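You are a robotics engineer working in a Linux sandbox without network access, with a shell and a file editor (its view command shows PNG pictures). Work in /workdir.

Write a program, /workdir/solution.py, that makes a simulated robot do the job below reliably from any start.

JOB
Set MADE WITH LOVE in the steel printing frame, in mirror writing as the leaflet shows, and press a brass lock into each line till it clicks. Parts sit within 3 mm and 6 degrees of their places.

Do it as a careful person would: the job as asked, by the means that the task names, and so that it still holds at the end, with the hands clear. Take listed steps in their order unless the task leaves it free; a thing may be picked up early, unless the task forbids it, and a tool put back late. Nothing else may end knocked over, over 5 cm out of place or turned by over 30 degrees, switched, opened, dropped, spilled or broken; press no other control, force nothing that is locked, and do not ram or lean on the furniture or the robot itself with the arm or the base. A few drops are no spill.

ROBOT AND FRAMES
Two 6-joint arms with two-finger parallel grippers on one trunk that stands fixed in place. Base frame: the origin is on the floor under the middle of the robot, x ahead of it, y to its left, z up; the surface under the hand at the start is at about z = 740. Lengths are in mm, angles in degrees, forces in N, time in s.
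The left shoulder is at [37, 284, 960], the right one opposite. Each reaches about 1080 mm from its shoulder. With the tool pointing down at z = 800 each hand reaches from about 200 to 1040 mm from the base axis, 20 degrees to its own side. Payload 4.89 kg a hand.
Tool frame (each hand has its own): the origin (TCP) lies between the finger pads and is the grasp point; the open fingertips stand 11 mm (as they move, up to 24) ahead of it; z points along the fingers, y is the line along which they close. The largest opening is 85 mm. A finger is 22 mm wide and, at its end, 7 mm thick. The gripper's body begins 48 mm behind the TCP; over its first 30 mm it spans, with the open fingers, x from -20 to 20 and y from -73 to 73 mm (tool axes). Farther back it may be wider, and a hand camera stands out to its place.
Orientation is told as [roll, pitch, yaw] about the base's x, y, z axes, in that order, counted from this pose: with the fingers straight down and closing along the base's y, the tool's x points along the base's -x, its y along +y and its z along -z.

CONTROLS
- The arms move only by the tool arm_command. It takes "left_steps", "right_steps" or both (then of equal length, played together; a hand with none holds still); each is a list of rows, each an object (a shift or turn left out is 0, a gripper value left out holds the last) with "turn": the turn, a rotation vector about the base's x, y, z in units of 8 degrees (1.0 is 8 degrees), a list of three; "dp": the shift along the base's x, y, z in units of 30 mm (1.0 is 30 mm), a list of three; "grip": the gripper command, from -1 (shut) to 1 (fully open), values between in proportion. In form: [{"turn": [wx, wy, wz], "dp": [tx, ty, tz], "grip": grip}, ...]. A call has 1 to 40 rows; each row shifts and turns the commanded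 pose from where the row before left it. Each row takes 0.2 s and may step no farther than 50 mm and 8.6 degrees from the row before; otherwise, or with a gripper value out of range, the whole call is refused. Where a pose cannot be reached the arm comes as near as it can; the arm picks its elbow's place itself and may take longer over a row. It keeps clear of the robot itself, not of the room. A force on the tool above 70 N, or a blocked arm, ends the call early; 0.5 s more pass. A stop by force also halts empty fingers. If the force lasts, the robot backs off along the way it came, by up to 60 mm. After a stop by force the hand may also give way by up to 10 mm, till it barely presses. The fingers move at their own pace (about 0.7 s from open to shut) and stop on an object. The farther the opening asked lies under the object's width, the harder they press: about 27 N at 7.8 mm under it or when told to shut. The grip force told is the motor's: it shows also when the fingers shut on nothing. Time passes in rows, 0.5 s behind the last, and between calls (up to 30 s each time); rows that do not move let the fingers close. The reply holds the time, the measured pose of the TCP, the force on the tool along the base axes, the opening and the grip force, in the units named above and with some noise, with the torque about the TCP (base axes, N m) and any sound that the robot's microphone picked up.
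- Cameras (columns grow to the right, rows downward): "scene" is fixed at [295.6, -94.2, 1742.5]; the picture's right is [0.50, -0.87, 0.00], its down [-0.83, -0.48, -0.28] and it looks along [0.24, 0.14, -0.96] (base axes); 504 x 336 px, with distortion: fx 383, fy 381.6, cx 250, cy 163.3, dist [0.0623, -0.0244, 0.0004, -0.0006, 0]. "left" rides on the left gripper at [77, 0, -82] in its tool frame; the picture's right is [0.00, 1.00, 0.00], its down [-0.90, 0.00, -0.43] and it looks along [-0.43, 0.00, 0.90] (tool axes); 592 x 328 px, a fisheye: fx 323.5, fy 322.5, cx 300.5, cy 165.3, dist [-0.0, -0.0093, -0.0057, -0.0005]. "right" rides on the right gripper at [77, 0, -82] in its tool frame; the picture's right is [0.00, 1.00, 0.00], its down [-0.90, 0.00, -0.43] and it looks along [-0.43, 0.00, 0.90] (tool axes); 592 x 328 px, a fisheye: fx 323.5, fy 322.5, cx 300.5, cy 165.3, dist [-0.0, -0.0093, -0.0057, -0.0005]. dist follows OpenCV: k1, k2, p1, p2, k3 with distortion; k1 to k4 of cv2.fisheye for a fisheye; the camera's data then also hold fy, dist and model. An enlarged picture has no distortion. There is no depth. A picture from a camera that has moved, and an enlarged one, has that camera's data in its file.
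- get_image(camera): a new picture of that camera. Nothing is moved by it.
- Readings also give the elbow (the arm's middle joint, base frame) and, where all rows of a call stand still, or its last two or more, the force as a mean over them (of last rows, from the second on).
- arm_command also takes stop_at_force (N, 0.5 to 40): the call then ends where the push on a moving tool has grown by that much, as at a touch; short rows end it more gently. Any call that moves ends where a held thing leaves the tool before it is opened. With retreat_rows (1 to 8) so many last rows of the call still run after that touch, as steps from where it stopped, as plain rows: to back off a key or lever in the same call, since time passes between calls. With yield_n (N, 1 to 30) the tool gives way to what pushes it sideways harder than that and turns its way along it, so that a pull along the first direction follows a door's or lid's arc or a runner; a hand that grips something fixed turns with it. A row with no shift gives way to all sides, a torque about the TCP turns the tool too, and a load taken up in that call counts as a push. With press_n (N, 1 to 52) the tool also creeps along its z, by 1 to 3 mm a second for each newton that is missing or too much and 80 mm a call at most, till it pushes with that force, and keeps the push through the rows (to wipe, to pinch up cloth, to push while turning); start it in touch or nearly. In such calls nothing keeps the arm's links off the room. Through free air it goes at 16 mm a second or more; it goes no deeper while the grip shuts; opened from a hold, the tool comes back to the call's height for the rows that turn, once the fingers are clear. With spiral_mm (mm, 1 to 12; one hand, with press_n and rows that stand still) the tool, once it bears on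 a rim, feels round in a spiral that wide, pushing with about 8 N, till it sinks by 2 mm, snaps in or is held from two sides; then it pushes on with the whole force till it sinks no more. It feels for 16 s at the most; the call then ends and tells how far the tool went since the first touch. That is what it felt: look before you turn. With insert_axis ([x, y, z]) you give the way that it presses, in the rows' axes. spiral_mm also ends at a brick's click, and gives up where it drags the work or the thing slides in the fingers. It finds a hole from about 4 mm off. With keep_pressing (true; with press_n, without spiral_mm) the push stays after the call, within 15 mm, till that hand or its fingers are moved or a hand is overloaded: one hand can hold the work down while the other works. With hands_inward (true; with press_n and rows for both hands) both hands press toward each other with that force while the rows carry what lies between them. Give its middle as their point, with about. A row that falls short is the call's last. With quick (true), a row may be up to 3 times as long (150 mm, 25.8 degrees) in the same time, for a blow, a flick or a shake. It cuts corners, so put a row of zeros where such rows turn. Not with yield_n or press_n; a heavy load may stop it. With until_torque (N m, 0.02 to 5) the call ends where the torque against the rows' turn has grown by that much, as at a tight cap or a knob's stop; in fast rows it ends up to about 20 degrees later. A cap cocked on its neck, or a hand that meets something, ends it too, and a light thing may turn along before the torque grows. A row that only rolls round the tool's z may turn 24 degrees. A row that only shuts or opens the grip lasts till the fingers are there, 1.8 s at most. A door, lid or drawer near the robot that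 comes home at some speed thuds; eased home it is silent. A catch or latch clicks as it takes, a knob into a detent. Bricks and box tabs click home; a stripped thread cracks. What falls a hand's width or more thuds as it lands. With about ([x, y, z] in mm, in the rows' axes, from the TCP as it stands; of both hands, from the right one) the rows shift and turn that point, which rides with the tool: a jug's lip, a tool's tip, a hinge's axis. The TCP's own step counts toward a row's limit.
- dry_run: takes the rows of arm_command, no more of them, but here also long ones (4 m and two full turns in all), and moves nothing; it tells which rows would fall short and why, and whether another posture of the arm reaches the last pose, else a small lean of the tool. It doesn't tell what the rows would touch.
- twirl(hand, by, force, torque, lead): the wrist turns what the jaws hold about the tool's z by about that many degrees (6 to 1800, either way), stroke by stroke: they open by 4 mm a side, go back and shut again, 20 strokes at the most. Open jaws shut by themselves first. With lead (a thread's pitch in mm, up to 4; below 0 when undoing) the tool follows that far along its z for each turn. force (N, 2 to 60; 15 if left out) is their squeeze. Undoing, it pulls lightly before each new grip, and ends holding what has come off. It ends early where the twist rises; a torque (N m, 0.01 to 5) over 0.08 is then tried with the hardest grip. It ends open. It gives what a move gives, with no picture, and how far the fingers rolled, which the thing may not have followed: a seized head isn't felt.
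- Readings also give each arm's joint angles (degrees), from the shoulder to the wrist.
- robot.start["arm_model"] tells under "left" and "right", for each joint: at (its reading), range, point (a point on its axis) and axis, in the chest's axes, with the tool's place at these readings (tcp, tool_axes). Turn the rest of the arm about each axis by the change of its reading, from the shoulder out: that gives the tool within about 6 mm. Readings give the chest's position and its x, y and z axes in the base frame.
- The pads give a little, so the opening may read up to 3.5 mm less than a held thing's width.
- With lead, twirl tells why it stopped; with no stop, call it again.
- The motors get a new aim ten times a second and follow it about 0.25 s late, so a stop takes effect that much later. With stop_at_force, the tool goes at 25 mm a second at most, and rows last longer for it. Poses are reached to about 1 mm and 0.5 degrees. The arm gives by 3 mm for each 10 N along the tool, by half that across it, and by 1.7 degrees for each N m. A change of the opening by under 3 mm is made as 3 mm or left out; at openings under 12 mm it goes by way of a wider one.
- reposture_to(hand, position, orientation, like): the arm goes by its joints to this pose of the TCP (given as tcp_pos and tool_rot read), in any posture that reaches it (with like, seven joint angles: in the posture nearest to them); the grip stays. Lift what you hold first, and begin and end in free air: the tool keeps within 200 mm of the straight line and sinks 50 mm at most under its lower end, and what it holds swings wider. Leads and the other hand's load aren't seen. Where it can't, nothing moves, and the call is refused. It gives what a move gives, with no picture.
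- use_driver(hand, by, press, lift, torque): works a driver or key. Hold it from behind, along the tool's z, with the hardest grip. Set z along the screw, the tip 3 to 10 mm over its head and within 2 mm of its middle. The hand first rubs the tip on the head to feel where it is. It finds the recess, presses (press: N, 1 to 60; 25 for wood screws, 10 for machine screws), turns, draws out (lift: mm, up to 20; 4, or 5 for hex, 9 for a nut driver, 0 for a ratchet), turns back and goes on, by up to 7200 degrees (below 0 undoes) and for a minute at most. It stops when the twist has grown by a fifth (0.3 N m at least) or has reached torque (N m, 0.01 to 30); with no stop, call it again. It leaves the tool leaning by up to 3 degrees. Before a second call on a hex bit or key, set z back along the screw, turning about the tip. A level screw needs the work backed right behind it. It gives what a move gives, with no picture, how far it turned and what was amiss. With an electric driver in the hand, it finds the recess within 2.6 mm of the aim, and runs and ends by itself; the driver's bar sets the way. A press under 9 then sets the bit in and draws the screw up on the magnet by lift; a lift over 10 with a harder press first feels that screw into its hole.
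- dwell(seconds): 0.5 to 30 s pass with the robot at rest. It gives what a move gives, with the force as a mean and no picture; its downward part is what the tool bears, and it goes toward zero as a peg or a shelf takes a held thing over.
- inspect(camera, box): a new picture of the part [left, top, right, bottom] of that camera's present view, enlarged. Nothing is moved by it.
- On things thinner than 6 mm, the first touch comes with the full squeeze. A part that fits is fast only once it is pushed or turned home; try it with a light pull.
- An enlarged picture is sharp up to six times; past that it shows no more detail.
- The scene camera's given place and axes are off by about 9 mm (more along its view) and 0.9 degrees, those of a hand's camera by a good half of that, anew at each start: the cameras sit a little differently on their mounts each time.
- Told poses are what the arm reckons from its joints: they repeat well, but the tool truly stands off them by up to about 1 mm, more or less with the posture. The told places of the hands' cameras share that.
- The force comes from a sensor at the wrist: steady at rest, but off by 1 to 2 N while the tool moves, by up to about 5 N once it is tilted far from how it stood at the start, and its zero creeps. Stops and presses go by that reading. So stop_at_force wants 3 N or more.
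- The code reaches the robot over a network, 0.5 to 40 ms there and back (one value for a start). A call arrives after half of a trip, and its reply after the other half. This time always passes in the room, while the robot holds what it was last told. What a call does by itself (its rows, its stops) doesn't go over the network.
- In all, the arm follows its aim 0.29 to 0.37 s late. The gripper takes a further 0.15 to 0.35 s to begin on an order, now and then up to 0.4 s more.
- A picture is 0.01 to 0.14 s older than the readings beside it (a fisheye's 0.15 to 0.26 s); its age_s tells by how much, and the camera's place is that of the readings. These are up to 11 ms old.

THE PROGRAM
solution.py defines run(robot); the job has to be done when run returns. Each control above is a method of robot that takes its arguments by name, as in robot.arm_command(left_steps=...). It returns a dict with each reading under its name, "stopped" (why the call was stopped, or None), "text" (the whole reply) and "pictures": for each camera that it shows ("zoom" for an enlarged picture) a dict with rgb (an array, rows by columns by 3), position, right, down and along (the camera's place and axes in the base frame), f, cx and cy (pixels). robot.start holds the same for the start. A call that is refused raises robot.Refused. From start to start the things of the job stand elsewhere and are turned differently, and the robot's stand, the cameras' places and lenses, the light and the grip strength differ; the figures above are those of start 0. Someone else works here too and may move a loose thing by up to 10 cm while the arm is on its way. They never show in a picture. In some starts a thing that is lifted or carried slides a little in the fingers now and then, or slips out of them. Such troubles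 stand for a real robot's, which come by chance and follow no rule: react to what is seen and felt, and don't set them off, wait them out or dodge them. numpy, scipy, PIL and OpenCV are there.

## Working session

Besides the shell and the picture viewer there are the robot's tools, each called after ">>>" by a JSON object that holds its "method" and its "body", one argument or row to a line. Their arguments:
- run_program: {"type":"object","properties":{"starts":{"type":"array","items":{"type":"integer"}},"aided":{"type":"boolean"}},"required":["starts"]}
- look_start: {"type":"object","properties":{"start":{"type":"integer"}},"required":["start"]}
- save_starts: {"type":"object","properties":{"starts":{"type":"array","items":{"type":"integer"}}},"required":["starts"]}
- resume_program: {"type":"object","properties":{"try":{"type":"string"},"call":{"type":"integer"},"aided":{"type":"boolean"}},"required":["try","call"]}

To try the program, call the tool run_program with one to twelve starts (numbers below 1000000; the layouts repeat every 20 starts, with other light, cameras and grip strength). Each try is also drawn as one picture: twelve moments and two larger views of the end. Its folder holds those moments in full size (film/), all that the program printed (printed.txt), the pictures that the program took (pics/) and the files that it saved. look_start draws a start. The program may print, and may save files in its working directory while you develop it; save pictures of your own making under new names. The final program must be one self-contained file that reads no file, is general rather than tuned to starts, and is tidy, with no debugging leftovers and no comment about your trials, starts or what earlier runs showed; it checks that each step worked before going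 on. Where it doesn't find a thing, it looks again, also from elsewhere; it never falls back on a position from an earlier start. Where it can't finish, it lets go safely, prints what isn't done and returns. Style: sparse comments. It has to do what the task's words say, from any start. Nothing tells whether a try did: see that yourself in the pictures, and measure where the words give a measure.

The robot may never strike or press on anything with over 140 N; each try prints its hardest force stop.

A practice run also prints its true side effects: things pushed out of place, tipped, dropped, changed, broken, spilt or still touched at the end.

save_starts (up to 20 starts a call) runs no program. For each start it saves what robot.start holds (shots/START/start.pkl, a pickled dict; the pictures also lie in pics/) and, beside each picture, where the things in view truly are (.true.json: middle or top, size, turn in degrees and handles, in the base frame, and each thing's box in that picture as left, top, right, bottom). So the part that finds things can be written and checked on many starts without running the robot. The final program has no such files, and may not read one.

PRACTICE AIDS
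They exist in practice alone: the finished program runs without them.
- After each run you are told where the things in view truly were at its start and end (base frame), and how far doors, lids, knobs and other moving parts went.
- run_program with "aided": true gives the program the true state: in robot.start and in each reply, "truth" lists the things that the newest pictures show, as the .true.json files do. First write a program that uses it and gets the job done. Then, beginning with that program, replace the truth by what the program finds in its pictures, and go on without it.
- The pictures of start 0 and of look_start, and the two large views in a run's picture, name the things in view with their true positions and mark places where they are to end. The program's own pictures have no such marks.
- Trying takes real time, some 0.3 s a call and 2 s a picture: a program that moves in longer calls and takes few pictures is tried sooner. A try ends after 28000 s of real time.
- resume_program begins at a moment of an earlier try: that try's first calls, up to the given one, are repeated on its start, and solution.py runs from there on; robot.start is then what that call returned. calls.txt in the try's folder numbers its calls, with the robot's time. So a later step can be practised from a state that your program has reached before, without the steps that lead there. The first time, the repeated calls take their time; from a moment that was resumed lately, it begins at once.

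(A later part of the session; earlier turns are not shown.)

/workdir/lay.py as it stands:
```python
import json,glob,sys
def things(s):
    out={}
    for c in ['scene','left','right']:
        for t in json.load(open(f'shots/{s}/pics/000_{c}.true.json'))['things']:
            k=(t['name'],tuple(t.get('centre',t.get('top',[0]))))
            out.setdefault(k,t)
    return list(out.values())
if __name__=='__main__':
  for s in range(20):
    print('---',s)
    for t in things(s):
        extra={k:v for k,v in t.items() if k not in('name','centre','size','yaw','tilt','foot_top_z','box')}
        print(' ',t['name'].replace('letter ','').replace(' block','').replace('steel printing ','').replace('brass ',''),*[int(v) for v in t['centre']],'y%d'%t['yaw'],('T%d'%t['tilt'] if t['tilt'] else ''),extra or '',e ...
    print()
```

>>> {"method": "run_program", "body": {
  "starts": [0],
  "aided": true
}}

```text
start 0: the program ran to its end; ended at 12 s after 19 calls; force stops 0; side effects: none; picture: runs/003_start0/film.png
truly, at the start (base frame, mm): steel printing frame middle [541.0, 57.0, 747.0], turned -102.0 degrees; letter m block middle [444.0, -88.0, 758.0], turned 59.0 degrees; letter a block middle [748.0, 338.0, 752.0], turned 81.0 degrees; letter d block middle [612.0, 438.0, 760.0], turned -25.0 degrees; letter e block middle [488.0, 424.0, 760.0], turned 83.0 degrees; letter w block middle [533.0, 182.0, 757.0], turned -139.0 degrees; letter i block middle [717.0, -121.0, 760.0], turned -174.0 degrees; letter t block middle [596.0, 231.0, 760.0], turned -14.0 degrees; letter h block middle [501.0, 327.0, 760.0], turned -1.0 degrees; letter l block middle [719.0, -28.0, 755.0], turned 3.0 degrees; letter o block middle [713.0, 210.0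, 760.0], turned -165.0 degrees; letter v block middle [666.0, -261.0, 760.0], turned 60.0 degrees; letter e block middle [573.0, -173.0, 760.0], turned -136.0 degrees; brass lock middle [658.0, 368.0, 757.0], turned 130.0 degrees; brass lock middle [505.0, -48.0, 757.0], turned -86.0 degrees; brass lock middle [645.0, -218.0, 757.0], turned 91.0 degrees
truly, at the end (base frame, mm): steel printing frame middle [541.0, 57.0, 747.0], turned -102.0 degrees; letter m block middle [444.0, -88.0, 758.0], turned 59.0 degrees; letter a block middle [748.0, 338.0, 752.0], turned 81.0 degrees; letter d block middle [612.0, 438.0, 760.0], turned -25.0 degrees; letter e block middle [488.0, 424.0, 760.0], turned 83.0 degrees; letter w block middle [533.0, 182.0, 757.0], turned -139.0 degrees; letter i block middle [717.0, -121.0, 760.0], turned -174.0 degrees; letter t block middle [596.0, 231.0, 760.0], turned -14.0 degrees; letter h block middle [501.0, 327.0, 760.0], turned -1.0 degrees; letter l block middle [719.0, -28.0, 755.0], turned 3.0 degrees; letter o block middle [713.0, 210.0, 760.0], turned -165.0 degrees; letter v block middle [666.0, -261.0, 760.0], turned 60.0 degrees; letter e block middle [573.0, -173.0, 760.0], turned -136.0 degrees; brass lock middle [658.0, 368.0, 757.0], turned 130.0 degrees; brass lock middle [505.0, -48.0, 757.0], turned -86.0 degrees; brass lock middle [645.0, -218.0, 757.0], turned 91.0 degrees
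taken {'left': {'position': array([428.6, -47.6, 902. ]), 'right': array([2.0e-04, 1.0e+00, 4.5e-03]), 'down': array([ 0.9025, -0.0022,  0.4308]), 'along': array([ 0.4308,  0.004 , -0.9025]), 'f': 323.5, 'cx': 300.5, 'cy': 165.3, 'fy': 322.5, 'dist': array([-0.    , -0.0093, -0.0057, -0.0005]), 'model': 'fisheye', 'age_s': 0.214, 'rgb': (328, 592, 3)}}
lockz 3.54 times; it has an f, cx and cy of its own {'zoom': {'position': array([428.7, -47.6, 902. ]), 'right': array([3.0e-04, 1.0e+00, 4.3e-03]), 'down': array([ 0.9025, -0.0021,  0.4308]), 'along': array([ 0.4308,  0.0038, -0.9025]), 'f': 1144.3, 'cx': 297.8, 'cy': 354.1, 'age_s': 0.21, 'rgb': (592, 592, 3)}}
clock: 11.6
left_tcp_pos: [596.0, 232.3, 820.3]
left_tool_rot: [-0.1, 0.0, -0.2]
left_force: [-0.2, 0.1, -0.2]
left_torque: [-0.03, -0.03, -0.01]
left_width: 85.1
left_grip_force: 0.1
left_joint angles: [5.6, 25.1, 0.0, 111.1, 136.2, 89.9, 5.4]
left_elbow: [238.0, 394.8, 1345.0]
right_tcp_pos: [600.0, -350.2, 1000.1]
right_tool_rot: [0.0, 0.0, 0.1]
right_force: [0.2, 0.0, -0.2]
right_torque: [0.0, 0.03, 0.01]
right_width: 85.1
right_grip_force: 0.0
right_joint angles: [-6.9, 8.3, 0.0, 102.4, 110.7, 90.0, -6.9]
right_elbow: [121.1, -420.1, 1381.0]
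left joints allow a turn about the tool's z of: [180.0, -170.0]
chest position: [0.0, 0.1, 960.0]
chest axes: [[1.0, 0.0001, 0.0], [-0.0001, 1.0, 0.0], [0.0, 0.0, 1.0]] dict_keys(['stopped', 'text', 'clock', 'left_tcp_pos', 'left_tool_rot', 'left_force', 'left_torque', 'left_width', 'left_grip_force', 'left_joint angles', 'left_elbow', 'right_tcp_pos', 'right_tool_rot', 'right_force', 'right_torque', 'right_width', 'right_grip_force', 'right_joint angles', 'right_elbow', "left joints allow a turn about the tool's z of", 'chest position', 'chest axes', 'truth', 'pictures']) dict_keys([])
t taken {'left': {'position': array([519.5, 233.6, 902. ]), 'right': array([ 6.0e-04,  1.0e+00, -2.1e-03]), 'down': array([9.023e-01, 3.000e-04, 4.311e-01]), 'along': array([ 0.4311, -0.0022, -0.9023]), 'f': 323.5, 'cx': 300.5, 'cy': 165.3, 'fy': 322.5, 'dist': array([-0.    , -0.0093, -0.0057, -0.0005]), 'model': 'fisheye', 'age_s': 0.214, 'rgb': (328, 592, 3)}}
tz 3.54 times; it has an f, cx and cy of its own {'zoom': {'position': array([519.6, 233.6, 902. ]), 'right': array([ 6.e-04,  1.e+00, -2.e-03]), 'down': array([9.023e-01, 2.000e-04, 4.311e-01]), 'along': array([ 0.4311, -0.0021, -0.9023]), 'f': 1144.3, 'cx': 297.8, 'cy': 354.1, 'age_s': 0.2, 'rgb': (592, 592, 3)}}
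```

```bash
cd /workdir; ls -R runs/003_start0; head -c 2500 runs/003_start0/printed.txt; cat runs/003_start0/calls.txt
```

```text
runs/003_start0:
calls.txt
film
film.png
frame.pkl
frame2.pkl
framez.pkl
leaf.pkl
leaf2.pkl
leaf2z.pkl
leaf2z2.pkl
leafz.pkl
lock.pkl
lockz.pkl
pics
printed.txt
solution.py
t.pkl
tz.pkl

runs/003_start0/film:
00_0s.png
01_0s.png
02_6s.png
03_6s.png
04_6s.png
05_6s.png
06_12s.png
07_12s.png
08_12s.png
09_12s.png
10_12s.png
11_12s.png

runs/003_start0/pics:
000_left.json
000_left.png
000_right.json
000_right.png
000_scene.json
000_scene.png
003_left.json
003_left.png
004_zoom.json
004_zoom.png
006_left.json
006_left.png
007_zoom.json
007_zoom.png
008_zoom.json
008_zoom.png
011_left.json
011_left.png
012_zoom.json
012_zoom.png
014_left.json
014_left.png
016_left.json
016_left.png
017_zoom.json
017_zoom.png
020_left.json
020_left.png
021_zoom.json
021_zoom.png
[{'name': 'steel printing frame', 'centre': [541.0, 57.0, 747.0], 'size': [140.0, 136.0, 15.0], 'yaw': -102.0, 'tilt': 0, 'foot_top_z': [740.0, 755.0]}, {'name': 'letter m block', 'centre': [444.0, -88.0, 758.0], 'size': [26.0, 24.0, 23.0], 'yaw': 59.0, 'tilt': 29, 'foot_top_z': [739.0, 777.0]}, {'name': 'letter a block', 'centre': [748.0, 338.0, 752.0], 'size': [22.0, 24.0, 23.0], 'yaw': 81.0, 'tilt': 90, 'foot_top_z': [740.0, 764.0]}, {'name': 'letter d block', 'centre': [612.0, 438.0, 760.0], 'size': [20.0, 24.0, 23.0], 'yaw': -25.0, 'tilt': 0, 'foot_top_z': [748.0, 771.0]}, {'name': 'letter e block', 'centre': [488.0, 424.0, 760.0], 'size': [18.0, 24.0, 23.0], 'yaw': 83.0, 'tilt': 0, 'foot_top_z': [748.0, 771.0]}, {'name': 'letter w block', 'centre': [533.0, 182.0, 757.0], 'size': [30.0, 24.0, 23.0], 'yaw': -139.0, 'tilt': 18, 'foot_top_z': [740.0, 773.0]}, {'name': 'letter i block',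 'centre': [717.0, -121.0, 760.0], 'size': [12.0, 24.0, 23.0], 'yaw': -174.0, 'tilt': 0, 'foot_top_z': [748.0, 771.0]}, {'name': 'letter t block', 'centre': [596.0, 231.0, 760.0], 'size': [20.0, 24.0, 23.0], 'yaw': -14.0, 'tilt': 0, 'foot_top_z': [748.0, 771.0]}, {'name': 'letter h block', 'centre': [501.0, 327.0, 760.0], 'size': [24.0, 24.0, 23.0], 'yaw': -1.0, 'tilt': 0, 'foot_top_z': [748.0, 771.0]}, {'name': 'letter l block', 'centre': [719.0, -28.0, 755.0], 'size': [17.0, 24.0, 23.0], 'yaw': 3.0, 'tilt': 26, 'foot_top_z': [740.0, 771.0]}, {'name': 'letter o block', 'centre': [713.0, 210.0, 760.0], 'size': [26.0, 24.0, 23.0], 'yaw': -165.0, 'tilt': 0, 'foot_top_z': [748.0, 771.0]}, {'name': 'letter v block', 'centre': [666.0, -261.0, 760.0], 'size': [24.0, 24.0, 23.0], 'yaw': 60.0, 'tilt': 0, 'foot_top_z': [748.0, 771.0]}, {'name': 'letter e block', 'centre': [573.0, -173.0, 760.0], 'size': [18.0, 24.0, 23.0], 'yaw': -136.0, 'tilt': 0, 'foot_top_z': [748.0, 771.0]}, {'name': 'brass lock', 'centre': [658.0, 368.0, 757.0], 'size': [16.0, 24.0, 19.0], 'yaw': 130.0, 'tilt': 0, 'foot_top_z': [748.0, 767.0]}, {'name': 'brass lock', 'centre': [505.0, -48.0, 757.0], 'size': [16.0, 24.0, 19.0], 'yaw': -86.0, 'tilt': 0, 'foot_top_z': [748.0, 767.0]}, {'name': 'brass lock', 'centre': [645.0, -218.0, 757.0], 'size': [16.0, 24.0, 19.0], 'yaw': 91.0, 'tilt': 0, 'foot_top_z': [748.0, 767.0]}]
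clock: 1.3
left_tcp_pos: [563.0, 200.4, 1005.4]
left_tool_rot: [0.0, 0.0, 0.1]
left_force: [-0.2, 0.3, 0.1]
left_torque: [-0.05, -0.03, 0.0]
left_width: 85.1
left_grip_force: 0.1
left_joint angle1 1.3 s arm_command
2 2.8 s arm_command
3 2.8 s get_image
4 2.8 s inspect
5 3.9 s arm_command
6 3.9 s get_image
7 4.0 s inspect
8 4.0 s inspect
9 6.1 s arm_command
10 6.1 s get_image
11 6.1 s inspect
12 7.7 s arm_command
13 7.7 s get_image
14 9.1 s arm_command
15 9.1 s get_image
16 9.2 s inspect
17 11.6 s arm_command
18 11.6 s get_image
19 11.7 s inspect
```

View /workdir/runs/003_start0/film.png

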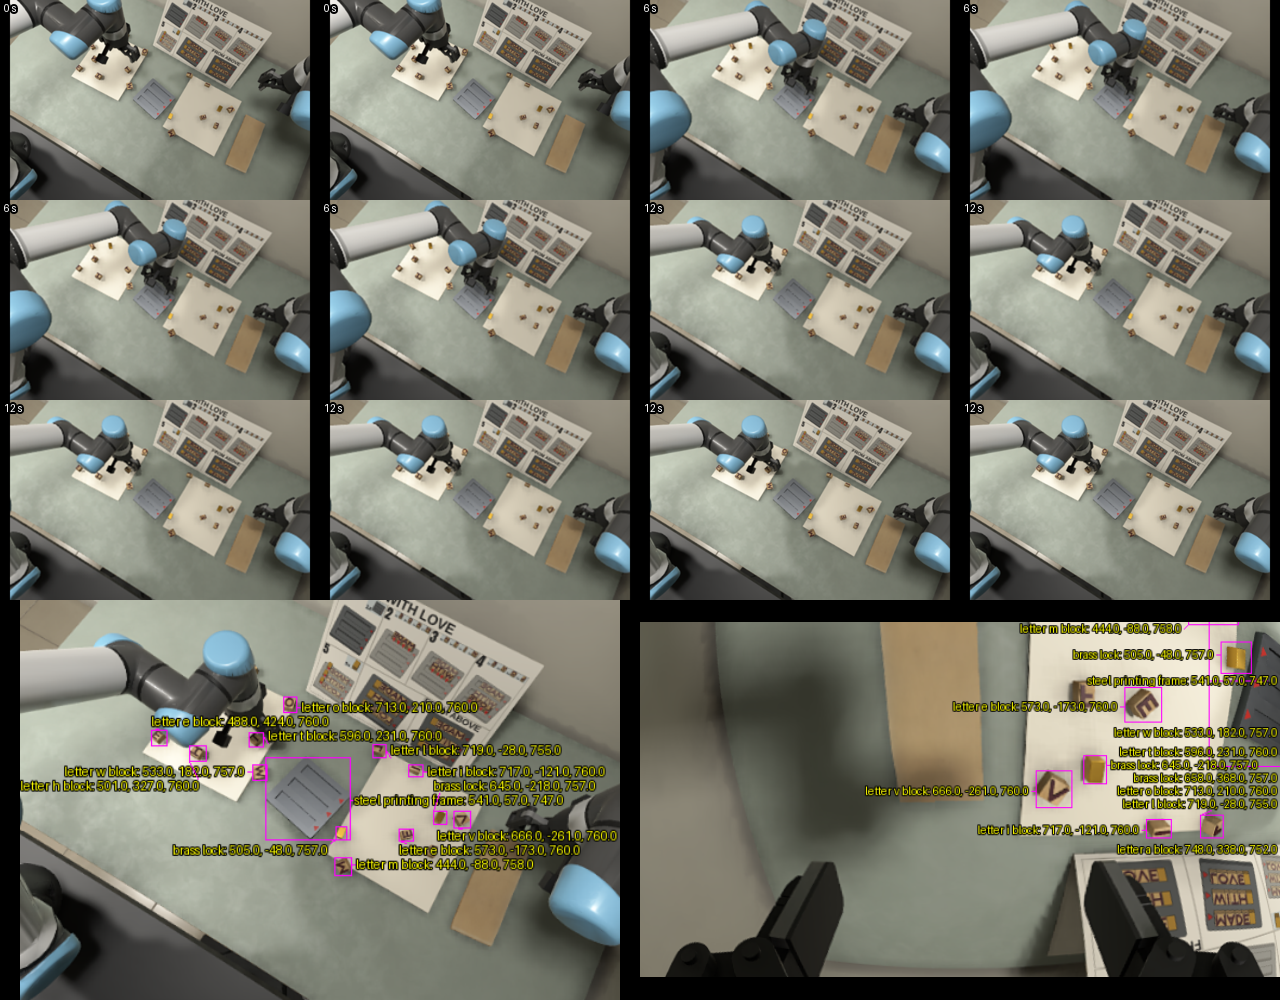

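```bash
cd /workdir; cat > mont.py <<'E'
import sys,cv2,numpy as np
def mont(ims,cols,out,labels=None):
    h=max(i.shape[0] for i in ims);w=max(i.shape[1] for i in ims)
    rows=(len(ims)+cols-1)//cols
    M=np.zeros((rows*h,cols*w,3),np.uint8)
    for k,i in enumerate(ims):
        i=i.copy()
        if i.ndim==2: i=np.dstack([i]*3)
        if labels: cv2.putText(i,str(labels[k]),(3,14),0,0.45,(0,255,255),1)
        M[k//cols*h:k//cols*h+i.shape[0],k%cols*w:k%cols*w+i.shape[1]]=i
    cv2.imwrite(out,M)
if __name__=='__main__':
    out,cols=sys.argv[1],int(sys.argv[2])
    mont([cv2.imread(f) for f in sys.argv[3:]],cols,out,[f.split('/')[-1] for f in sys.argv[3:]])
E
python3 -c "
import cv2
from mont import mont
p='runs/003_start0/pics/'
mont([cv2.imread(p+f+'.png')[::-1,::-1] for f in ['003_left','004_zoom','007_zoom','008_zoom']],2,'view/a.png')
mont([cv2.imread(p+f+'.png') for f in ['012_zoom','014_left','017_zoom','021_zoom']],2,'view/b.png')
"
```

```text
(no output)
```

View /workdir/view/a.png

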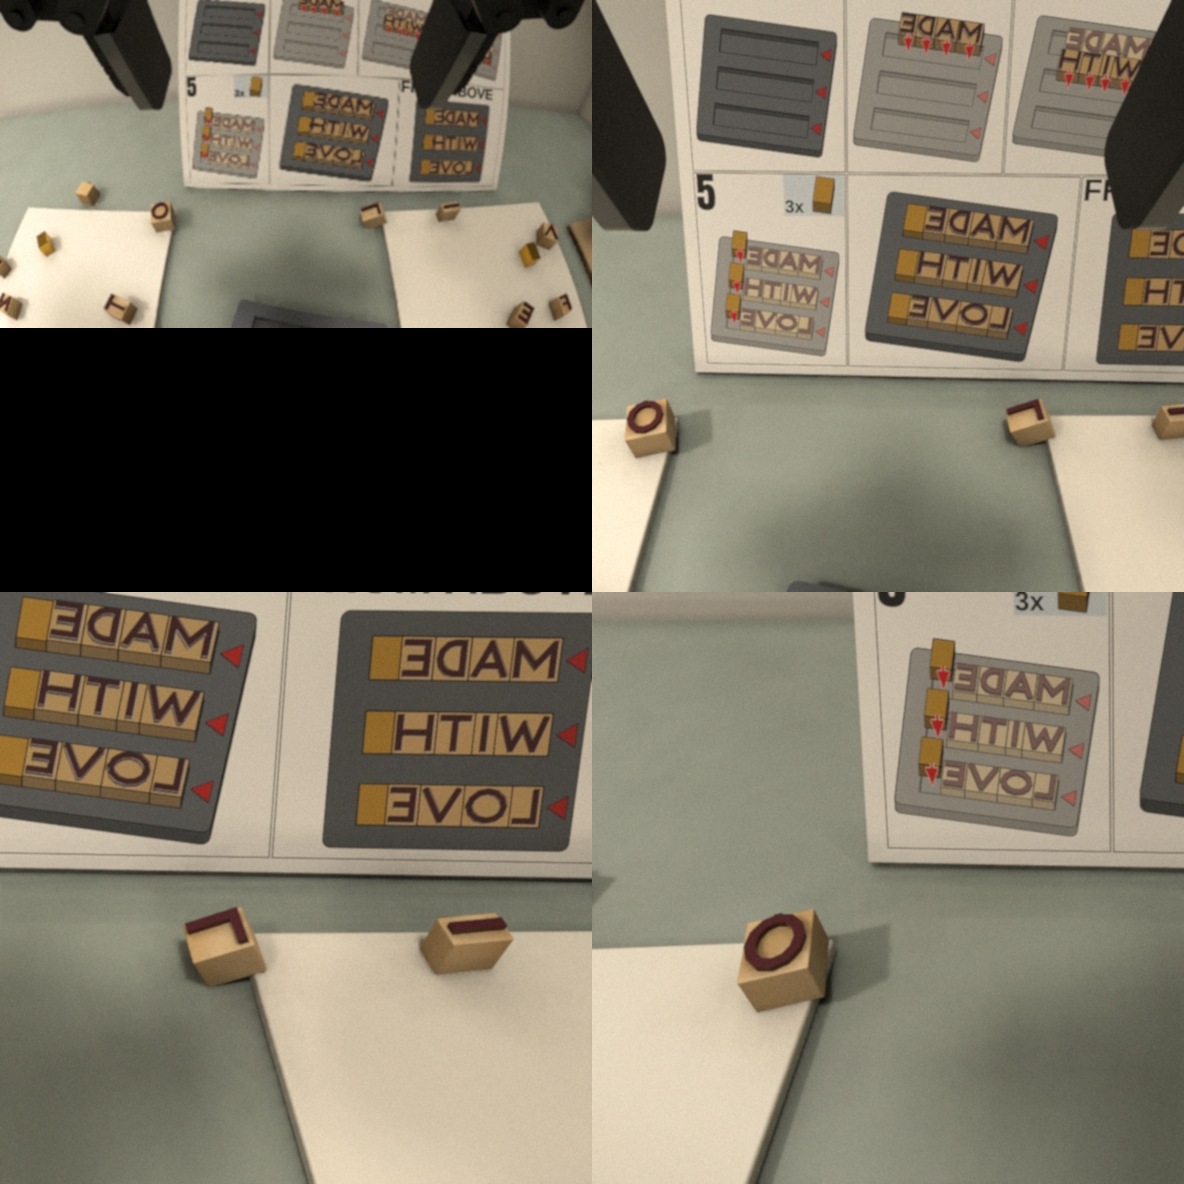

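View /workdir/view/b.png

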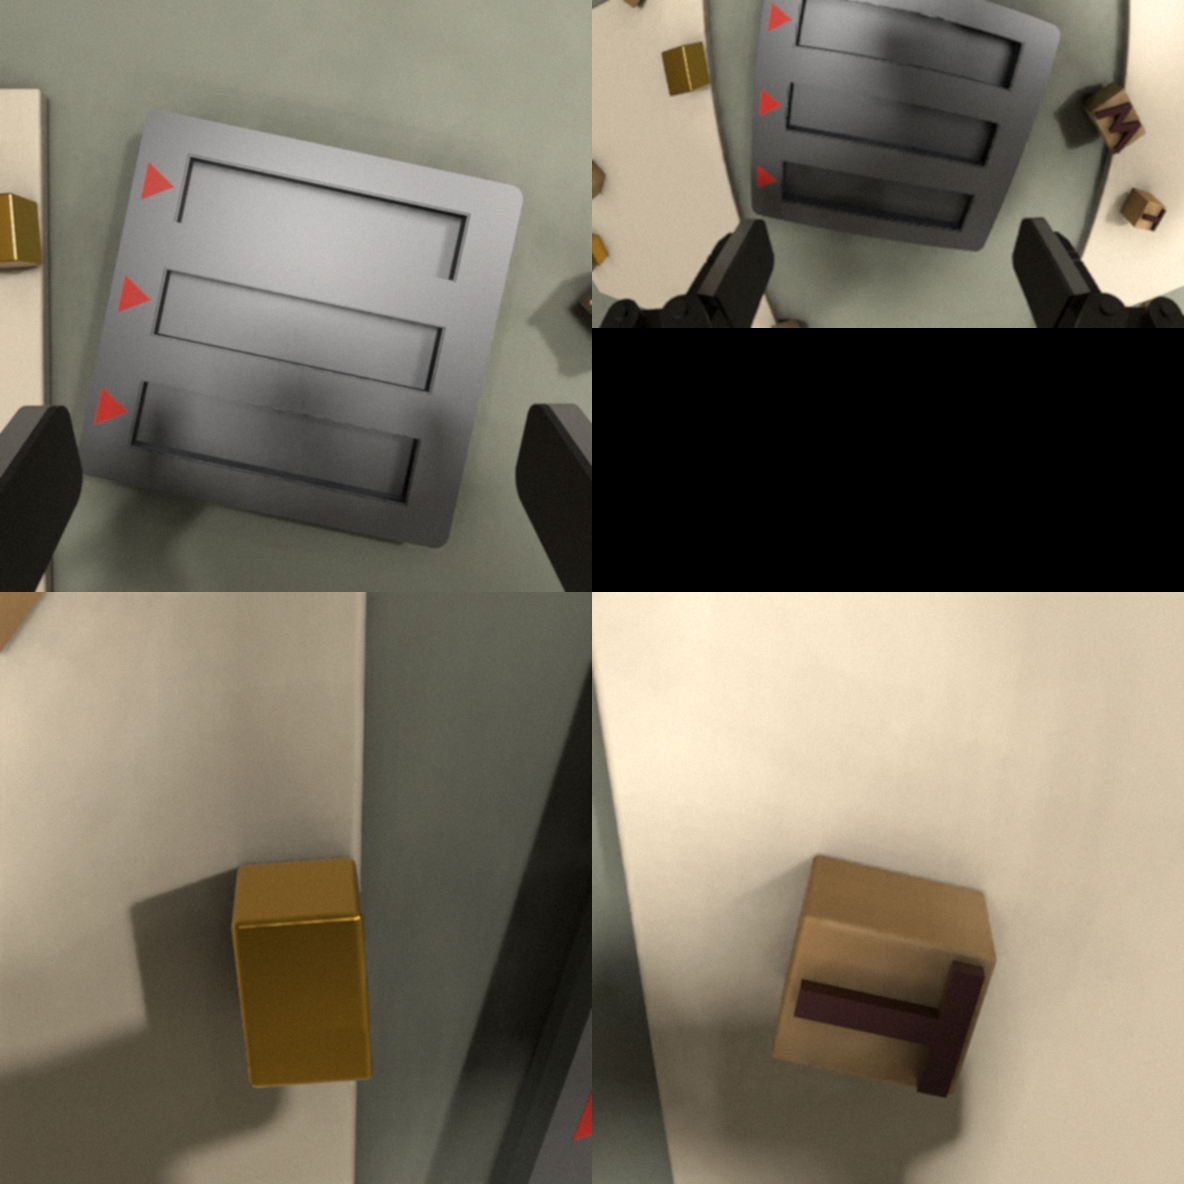

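```bash
cd /workdir
cat > devlib.py <<'E'
import numpy as np, pickle
from scipy.spatial.transform import Rotation as Ro
R0=np.diag([-1.,1,-1])
def rot(rpy): return Ro.from_euler('xyz',rpy,degrees=True).as_matrix()@R0
def Rz(a): return Ro.from_euler('z',a,degrees=True).as_matrix()
def Ry(a): return Ro.from_euler('y',a,degrees=True).as_matrix()
CAM=np.array([76.3,0,-81.7])
class D:
    def __init__(s,robot): s.robot=robot; s.r=robot.start; s.log=[]
    def pose(s,h): return np.array(s.r[h+'_tcp_pos']),rot(s.r[h+'_tool_rot'])
    def brief(s,h):
        r=s.r
        return f"t{r['clock']} {r[h+'_tcp_pos']} {r[h+'_tool_rot']} F{r[h+'_force']} T{r[h+'_torque']} w{r[h+'_width']} g{r[h+'_grip_force']} {r['stopped']} "+str([l for l in r['text'].split('\n') if not l.startswith(('left','right','chest','clock'))])
    def move(s,h,p,R,grip=None,step=40,settle=1,**kw):
        p0,Ra=s.pose(h)
        dp=np.array(p)-p0; w=Ro.from_matrix(R@Ra.T).as_rotvec(degrees=True)
        n=int(max(np.linalg.norm(dp)/step,np.linalg.norm(w)/8))+1
        rows=[dict(dp=list(dp/n/30),turn=list(w/n/8)) for i in range(n)]+[{} for i in range(settle)]
        if grip is not None: rows[0]['grip']=grip
        s.r=s.robot.arm_command(**{h+'_steps':rows},**kw)
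        print('move',np.round(p,1),s.brief(h))
    def rel(s,h,dp,n=1,settle=0,grip=None,**kw):
        rows=[dict(dp=list(np.array(dp)/n/30)) for i in range(n)]+[{} for i in range(settle)]
        if grip is not None: rows[0]['grip']=grip
        s.r=s.robot.arm_command(**{h+'_steps':rows},**kw)
        print('rel',np.round(dp,1),kw,s.brief(h))
    def grip(s,h,w):
        s.r=s.robot.arm_command(**{h+'_steps':[dict(grip=max(-1,w/42.5-1))]})
        print('grip',w,s.brief(h))
    def pic(s,h,name,box=None):
        r=s.robot.get_image(camera=h) if box is None else s.robot.inspect(camera=h,box=[int(round(b)) for b in box])
        p=list(r['pictures'].values())[0]
        p=dict(p,hand=h,name=name,tcp=s.pose(h)[0],Rt=s.pose(h)[1],width=s.r[h+'_width'],joints=s.r[h+'_joint angles'])
        s.log.append(p); return p
    def shot(s,h,name,X,rad):
        p,R=s.pose(h); c=p+R@CAM
        A=R@np.array([[0,1,0],[-.9025,0,-.4306],[-.4306,0,.9025]]).T
        v=A.T@(np.array(X)-c); d=np.linalg.norm(v); th=np.arccos(v[2]/d)
        uv=np.array([300.5,165.3])+323*th*v[:2]/max(np.hypot(*v[:2]),1e-9)
        r=323*np.arctan(rad/d)
        return s.pic(h,name,[max(0,uv[0]-r),max(0,uv[1]-r),min(592,uv[0]+r),min(328,uv[1]+r)])
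    def aim(s,h,X,dist,yaw,pitch=0,**kw):
        R=Rz(yaw)@Ry(pitch)@R0
        al=R@np.array([-.4306,0,.9025])
        s.move(h,np.array(X)-al*dist-R@CAM,R,**kw)
    def save(s,name='log.pkl'): pickle.dump(s.log,open(name,'wb'))
E
cat > exp.py <<'E'
def run(robot):
    d=D(robot)
    T=robot.start['truth']
    F=np.array(T[0]['centre'],float);F[2]=755
    fy=T[0]['yaw']
    for h,o,park in (('left','right',[450,-450,1000]),('right','left',[450,500,1000])):
        d.move(o,[*d.pose(o)[0][:2],1000],R0)
        d.move(o,park,R0)
        for yaw,pitch,dist in [(0,0,230),(0,25,230),(0,40,230),(70,25,230),(70,0,230),(140,0,230),(140,25,230),(0,25,320),(-70,25,230),(-70,0,230),(-140,0,230),(-140,25,230),(0,0,190)]:
            if abs(yaw)==140 and pitch: continue
            d.aim(h,F,dist,yaw,pitch)
            d.shot(h,f'cal {yaw} {pitch} {dist}',F,90)
        if h=='left':
            for yaw in (fy+90,fy+180):
              for a,b in ((-50,0),(50,0)):
                X=F+Rz(fy)@np.array([a,b,0])
                d.aim(h,X,170,yaw,0)
                d.shot(h,f'det {a} {b}',X,26)
        d.move(h,[380,0,860],R0)
        for w in (85,60,40,24,0):
            d.grip(h,w); d.rel(h,[0,0,0],3)
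            d.pic(h,f'finger {w}',[140,100,460,328])
        for w in (0,24,40,85):
            d.move(h,[380,0,772],R0,grip=w/42.5-1,settle=5)
            d.rel(h,[0,0,-30],20,stop_at_force=4)
            d.rel(h,[0,0,0],3)
        d.move(h,[380,0,900],R0)
    d.save()
E
cat devlib.py exp.py > solution.py
```

```text
(no output)
```

>>> {"method": "run_program", "body": {
  "starts": [4],
  "aided": true
}}

```text
start 4: the program ran to its end; ended at 156 s after 114 calls; force stops 0; side effects: none; picture: runs/004_start4/film.png
truly, at the start (base frame, mm): steel printing frame middle [597.0, 63.0, 747.0], turned -90.0 degrees; letter m block middle [639.0, -128.0, 760.0], turned 17.0 degrees; letter a block middle [653.0, 206.0, 760.0], turned -168.0 degrees; letter d block middle [556.0, 245.0, 760.0], turned -67.0 degrees; letter e block middle [614.0, 329.0, 760.0], turned -82.0 degrees; letter w block middle [506.0, 373.0, 760.0], turned 105.0 degrees; letter i block middle [533.0, -167.0, 760.0], turned 178.0 degrees; letter t block middle [485.0, 172.0, 752.0], turned 162.0 degrees; letter h block middle [686.0, 288.0, 760.0], turned -45.0 degrees; letter l block middle [669.0, -21.0, 748.0], turned -8.0 degrees; letter o block middle [694.0, 381.0, 760.0], turned -124.0 degrees; letter v block middle [479.0, -249.0, 760.0], turned -172.0 degrees; letter e block middle [454.0, -21.0, 752.0], turned -145.0 degrees; brass lock middle [431.0, 304.0, 752.0], turned 69.0 degrees; brass lock middle [634.0, -173.0, 757.0], turned 87.0 degrees; brass lock middle [610.0, -219.0, 757.0], turned 165.0 degrees
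truly, at the end (base frame, mm): steel printing frame middle [597.0, 63.0, 747.0], turned -90.0 degrees; letter m block middle [639.0, -128.0, 760.0], turned 17.0 degrees; letter a block middle [653.0, 206.0, 760.0], turned -168.0 degrees; letter d block middle [556.0, 245.0, 760.0], turned -67.0 degrees; letter e block middle [614.0, 329.0, 760.0], turned -82.0 degrees; letter w block middle [506.0, 373.0, 760.0], turned 105.0 degrees; letter i block middle [533.0, -167.0, 760.0], turned 178.0 degrees; letter t block middle [485.0, 172.0, 752.0], turned 162.0 degrees; letter h block middle [686.0, 288.0, 760.0], turned -45.0 degrees; letter l block middle [669.0, -21.0, 748.0], turned -8.0 degrees; letter o block middle [694.0, 381.0, 760.0], turned -124.0 degrees; letter v block middle [479.0, -249.0, 760.0], turned -172.0 degrees; letter e block middle [454.0, -21.0, 752.0], turned -145.0 degrees; brass lock middle [431.0, 304.0, 752.0], turned 69.0 degrees; brass lock middle [634.0, -173.0, 757.0], turned 87.0 degrees; brass lock middle [610.0, -219.0, 757.0], turned 165.0 degrees
 (right hand): the force on the tool changed by as much as was asked; the commanded pose now lies on the row's line, as far along as the tool got"]
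rel [0 0 0] {} t136.9 [379.9, 0.4, 763.4] [0.0, -0.2, 0.4] F[-0.1, -0.2, 0.3] T[0.03, 0.0, 0.03] w0.0 g18.5 None []
move [380   0 772] t138.8 [380.0, 0.4, 771.6] [0.0, -0.2, -0.1] F[-0.7, -0.2, 0.3] T[0.01, -0.12, 0.0] w24.0 g0.0 None []
rel [  0   0 -30] {'stop_at_force': 4} t140.9 [380.0, 0.0, 763.4] [0.0, -0.1, -0.1] F[0.3, -0.5, 1.4] T[0.06, 0.06, 0.02] w24.0 g0.0 stopped in row 8 (right hand): the force on the tool changed by as much as was asked; the commanded pose now lies on the row's line, as far along as the tool got ["stopped in row 8 (right hand): the force on the tool changed by as much as was asked; the commanded pose now lies on the row's line, as far along as the tool got"]
rel [0 0 0] {} t142.2 [380.0, 0.0, 763.4] [0.0, -0.2, -0.1] F[0.4, -0.3, 0.5] T[0.05, 0.06, 0.02] w24.0 g0.1 None []
move [380   0 772] t144.0 [380.3, 0.2, 772.1] [0.2, 0.5, -0.1] F[-0.3, -0.3, -0.5] T[0.04, -0.04, 0.0] w40.0 g0.1 None []
rel [  0   0 -30] {'stop_at_force': 4} t146.4 [379.7, 0.2, 762.1] [0.2, 0.5, -0.1] F[-0.2, 0.0, 0.5] T[-0.02, -0.03, 0.02] w40.0 g0.3 stopped in row 9 (right hand): the force on the tool changed by as much as was asked; the commanded pose now lies on the row's line, as far along as the tool got ["stopped in row 9 (right hand): the force on the tool changed by as much as was asked; the commanded pose now lies on the row's line, as far along as the tool got"]
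rel [0 0 0] {} t147.6 [379.8, 0.2, 762.1] [0.2, 0.5, -0.1] F[-0.4, -0.3, 0.2] T[0.02, -0.06, 0.03] w40.0 g0.0 None []
move [380   0 772] t149.5 [380.1, -0.6, 771.8] [0.0, -0.3, -0.1] F[0.4, -0.1, -0.4] T[0.03, 0.04, 0.01] w85.3 g0.2 None []
rel [  0   0 -30] {'stop_at_force': 4} t153.3 [379.8, -0.6, 750.2] [0.0, -0.3, -0.1] F[-0.3, 0.1, 0.0] T[-0.02, -0.03, 0.02] w85.3 g0.1 stopped in row 17 (right hand): the force on the tool changed by as much as was asked; the commanded pose now lies on the row's line, as far along as the tool got ["stopped in row 17 (right hand): the force on the tool changed by as much as was asked; the commanded pose now lies on the row's line, as far along as the tool got"]
rel [0 0 0] {} t154.6 [379.8, -0.6, 750.3] [0.0, -0.3, -0.1] F[-0.4, -0.1, -0.3] T[0.01, -0.06, 0.02] w85.3 g0.0 None []
move [380   0 900] t156.3 [379.9, -0.1, 900.3] [-0.1, 0.2, -0.1] F[-0.4, -0.3, 0.4] T[0.05, -0.06, 0.02] w85.3 g0.1 None []
```

```bash
cd /workdir; cut -c1-135 runs/004_start4/printed.txt | head -48; python3 -c "
import pickle,cv2
from mont import mont
L=pickle.load(open('runs/004_start4/log.pkl','rb'))
print([(i,p['name'],p['rgb'].shape,p['f']) for i,p in enumerate(L)][:20])
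mont([cv2.resize(p['rgb'][...,::-1],None,fx=.5,fy=.5,interpolation=cv2.INTER_AREA) for p in L[:11]],4,'view/a.png',[p['name'] for p in L])
mont([p['rgb'][...,::-1] for p in L[11:15]+[L[15],L[18]]],2,'view/b.png',[p['name'] for p in L[11:15]+[L[15],L[18]]])
"
```

```text
move [ 598.5 -274.6 1000. ] t1.7 [598.6, -274.5, 1000.1] [0.0, 0.1, 0.1] F[0.5, 0.2, -0.5] T[-0.03, 0.05, -0.01] w85.3 g0.0 None []
move [ 450 -450 1000] t3.7 [449.3, -449.5, 1000.1] [0.1, 0.0, 0.0] F[0.5, 0.1, 0.0] T[-0.01, 0.07, 0.0] w85.3 g0.1 None []
move [574.3  63.  880.9] t6.2 [573.9, 63.6, 880.6] [0.1, 0.0, 0.0] F[0.7, 0.5, 0.8] T[-0.06, 0.11, 0.01] w85.3 g0.1 None []
move [629.6  63.  878.7] t7.9 [629.5, 62.1, 879.0] [0.1, 25.1, 0.3] F[0.2, 0.6, -0.1] T[-0.03, 0.0, 0.08] w85.3 g0.0 None []
move [660.5  63.  866. ] t9.2 [660.7, 63.3, 866.4] [-0.3, 39.8, -0.3] F[1.2, 0.3, 0.0] T[0.03, 0.08, 0.09] w85.3 g0.0 None []
move [608.1  93.6 878.7] t11.9 [608.1, 93.8, 878.9] [0.2, 25.1, 70.0] F[0.7, 0.7, -0.4] T[-0.15, 0.09, -0.01] w85.3 g0.1 None []
move [589.2  41.6 880.9] t13.7 [589.7, 41.8, 880.7] [-0.2, 0.0, 69.9] F[0.5, 0.7, 1.0] T[-0.09, 0.08, 0.0] w85.3 g0.0 None []
move [614.4  48.4 880.9] t16.4 [613.6, 47.8, 880.2] [-0.1, 0.0, 140.0] F[0.5, 0.0, 0.4] T[0.0, 0.07, 0.01] w85.3 g0.0 None []
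move [628.8  63.  968.7] t20.9 [628.5, 62.3, 968.8] [0.4, 24.9, 0.3] F[1.5, 0.7, -1.1] T[-0.03, 0.23, 0.07] w85.3 g0.1 None []
move [608.1  32.4 878.7] t23.6 [607.3, 32.3, 878.9] [-0.3, 25.0, -70.1] F[0.5, 0.3, 0.4] T[0.0, 0.04, 0.07] w85.3 g0.2 None []
move [589.2  84.4 880.9] t25.3 [589.5, 84.4, 880.8] [0.2, 0.0, -70.0] F[0.8, -0.2, 0.7] T[0.03, 0.11, 0.02] w85.3 g0.1 None []
move [614.4  77.6 880.9] t28.0 [614.7, 77.3, 880.4] [-0.2, 0.0, -140.0] F[0.4, 0.9, 1.1] T[-0.14, 0.06, 0.01] w85.3 g0.0 None []
move [591.5  63.  844.8] t32.5 [591.6, 63.2, 845.0] [0.0, 0.0, 0.1] F[-0.3, 0.9, 0.1] T[-0.13, -0.02, 0.02] w85.3 g0.0 None []
move [600.1 113.  826.7] t33.8 [600.0, 112.4, 826.7] [0.0, 0.0, 0.0] F[0.1, 0.1, 0.5] T[0.0, 0.02, 0.01] w85.3 g0.1 None []
move [600.1  13.  826.7] t35.3 [599.7, 13.6, 826.3] [0.1, 0.0, 0.0] F[-0.2, -0.1, 0.4] T[0.02, 0.0, 0.01] w85.3 g0.1 None []
move [597.  116.1 826.7] t38.6 [597.7, 115.7, 826.6] [-0.1, 0.1, 90.1] F[0.4, 0.2, 0.0] T[-0.02, 0.06, 0.01] w85.3 g0.1 None []
move [597.   16.1 826.7] t40.1 [596.6, 15.6, 826.8] [-0.1, 0.0, 90.0] F[0.1, 0.2, 0.5] T[-0.02, 0.02, 0.0] w85.3 g0.0 None []
move [380   0 860] t43.5 [379.3, 0.6, 859.8] [0.0, 0.1, -0.2] F[0.8, 0.3, 0.3] T[-0.03, 0.11, 0.01] w85.3 g0.0 None []
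grip 85 t44.3 [379.4, 0.7, 859.8] [0.1, 0.1, -0.1] F[0.8, 0.1, 0.3] T[-0.01, 0.12, 0.0] w85.3 g0.0 None []
rel [0 0 0] {} t45.6 [379.4, 0.7, 859.8] [0.1, 0.1, -0.1] F[0.8, 0.5, 0.2] T[-0.06, 0.12, 0.0] w85.3 g0.1 None []
grip 60 t47.1 [379.4, 0.7, 859.8] [0.1, 0.1, -0.1] F[0.5, 0.3, 0.0] T[-0.03, 0.09, 0.0] w60.5 g0.1 None []
rel [0 0 0] {} t48.4 [379.4, 0.7, 859.8] [0.1, 0.1, -0.1] F[1.1, 0.3, 0.3] T[-0.03, 0.16, 0.01] w60.5 g0.1 None []
grip 40 t49.9 [379.4, 0.7, 859.8] [0.1, 0.1, -0.1] F[0.9, 0.0, 0.2] T[0.01, 0.14, 0.01] w40.5 g0.0 None []
rel [0 0 0] {} t51.1 [379.4, 0.7, 859.8] [0.1, 0.1, -0.1] F[0.6, 0.2, 0.2] T[-0.02, 0.09, 0.01] w40.5 g0.1 None []
grip 24 t52.5 [379.4, 0.7, 859.8] [0.1, 0.1, -0.1] F[0.9, 0.4, 0.3] T[-0.06, 0.14, 0.01] w24.3 g0.0 None []
rel [0 0 0] {} t53.7 [379.4, 0.7, 859.8] [0.1, 0.1, -0.1] F[0.9, 0.2, 0.3] T[-0.02, 0.14, 0.01] w24.3 g0.0 None []
grip 0 t55.2 [379.4, 0.7, 859.8] [0.1, 0.1, -0.1] F[0.9, 0.3, 0.4] T[-0.04, 0.14, 0.01] w0.0 g18.2 None []
rel [0 0 0] {} t56.5 [379.4, 0.7, 859.8] [0.1, 0.1, -0.1] F[1.1, 0.4, 0.5] T[-0.04, 0.17, 0.01] w0.0 g17.9 None []
move [380   0 772] t58.8 [380.3, -0.4, 772.5] [0.1, 0.1, -0.1] F[0.8, 0.1, 0.5] T[-0.01, 0.13, 0.02] w0.0 g18.0 None []
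rel [  0   0 -30] {'stop_at_force': 4} t61.0 [380.4, -0.7, 763.7] [0.1, 0.1, -0.1] F[0.6, -0.2, 0.1] T[0.03, 0.09, 0.01] w0.0 g17.8 sto
rel [0 0 0] {} t62.2 [380.4, -0.7, 763.7] [0.1, 0.1, -0.1] F[0.4, 0.3, 0.4] T[-0.04, 0.08, 0.01] w0.0 g18.1 None []
move [380   0 772] t64.1 [379.9, 0.1, 771.7] [0.1, 0.1, -0.1] F[1.0, 0.2, -0.1] T[-0.03, 0.14, 0.0] w24.0 g0.1 None []
rel [  0   0 -30] {'stop_at_force': 4} t66.2 [380.2, 0.1, 764.0] [0.0, 0.1, -0.1] F[0.7, 0.3, 1.5] T[-0.03, 0.08, 0.01] w24.0 g0.1 stop
rel [0 0 0] {} t67.5 [380.1, 0.1, 764.0] [0.0, 0.1, -0.1] F[0.8, 0.3, 1.3] T[-0.04, 0.12, 0.02] w24.0 g0.0 None []
move [380   0 772] t69.3 [380.0, -0.0, 771.5] [0.3, -0.4, 0.4] F[0.9, 0.1, -0.1] T[-0.02, 0.14, 0.0] w40.0 g0.1 None []
rel [  0   0 -30] {'stop_at_force': 4} t71.6 [380.0, 0.1, 762.7] [0.2, -0.3, 0.4] F[0.3, -0.1, 0.7] T[0.01, 0.03, 0.01] w40.0 g0.0 stop
rel [0 0 0] {} t72.9 [380.0, 0.1, 762.7] [0.3, -0.3, 0.4] F[0.4, 0.0, 0.4] T[0.01, 0.05, 0.01] w40.0 g0.1 None []
move [380   0 772] t74.7 [380.1, 0.3, 772.1] [-0.3, -0.1, -0.2] F[0.5, -0.3, -0.2] T[0.05, 0.07, -0.01] w85.3 g0.0 None []
rel [  0   0 -30] {'stop_at_force': 4} t78.5 [379.8, 0.1, 750.9] [-0.2, 0.0, -0.2] F[0.7, -0.1, 0.7] T[0.01, 0.11, 0.02] w85.3 g0.1 sto
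rel [0 0 0] {} t79.7 [379.8, 0.1, 750.9] [-0.3, -0.1, -0.2] F[0.9, 0.0, 0.6] T[0.02, 0.14, 0.01] w85.3 g0.0 None []
move [380   0 900] t81.4 [379.7, 0.2, 899.8] [-0.1, 0.0, -0.2] F[0.6, 0.3, 0.3] T[-0.03, 0.09, 0.01] w85.3 g0.0 None []
move [3.797e+02 2.000e-01 1.000e+03] t82.8 [379.7, 0.3, 1000.5] [0.2, -0.1, 0.3] F[0.8, -0.2, -0.5] T[0.04, 0.12, 0.0] w85.3 g0.0 None 
move [ 450  500 1000] t86.3 [449.6, 499.6, 1000.4] [-0.2, 0.3, -0.2] F[0.9, -0.2, 0.2] T[0.05, 0.13, 0.0] w85.3 g0.1 None []
move [574.3  63.  880.9] t90.0 [573.8, 63.2, 880.6] [-0.1, 0.1, 0.1] F[-0.2, -0.4, 0.3] T[0.07, -0.03, 0.02] w85.3 g0.0 None []
move [629.6  63.  878.7] t91.7 [629.7, 62.4, 878.7] [0.0, 24.8, -0.1] F[-0.1, -0.3, -0.2] T[0.08, 0.0, -0.01] w85.3 g0.0 None []
move [660.5  63.  866. ] t92.9 [657.6, 63.0, 867.3] [-0.2, 38.6, -0.3] F[0.2, -1.2, -0.5] T[0.16, 0.11, -0.11] w85.3 g0.1 None []
move [608.1  93.6 878.7] t95.6 [607.7, 93.3, 879.4] [0.0, 25.2, 69.9] F[0.5, -1.2, 1.5] T[0.22, 0.03, -0.09] w85.3 g0.1 None []
move [589.2  41.6 880.9] t97.3 [589.8, 42.2, 880.6] [0.1, -0.3, 70.3] F[0.4, 0.1, 0.4] T[0.0, 0.04, 0.0] w85.3 g0.0 None []
[(0, 'cal 0 0 230', (592, 592, 3), 715.9), (1, 'cal 0 25 230', (592, 592, 3), 715.9), (2, 'cal 0 40 230', (592, 592, 3), 716.6), (3, 'cal 70 25 230', (592, 592, 3), 715.9), (4, 'cal 70 0 230', (592, 592, 3), 712.8), (5, 'cal 140 0 230', (592, 592, 3), 715.9), (6, 'cal 0 25 320', (592, 592, 3), 1023.2), (7, 'cal -70 25 230', (592, 592, 3), 715.5), (8, 'cal -70 0 230', (592, 592, 3), 715.9), (9, 'cal -140 0 230', (592, 592, 3), 716.6), (10, 'cal 0 0 190', (592, 592, 3), 576.3), (11, 'det -50 0', (592, 592, 3), 1895.6), (12, 'det 50 0', (592, 592, 3), 1914.8), (13, 'det -50 0', (592, 592, 3), 1914.8), (14, 'det 50 0', (592, 592, 3), 1920.4), (15, 'finger 85',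 (592, 592, 3), 493.3), (16, 'finger 60', (592, 592, 3), 493.3), (17, 'finger 40', (592, 592, 3), 493.3), (18, 'finger 24', (592, 592, 3), 493.3), (19, 'finger 0', (592, 592, 3), 493.3)]
```

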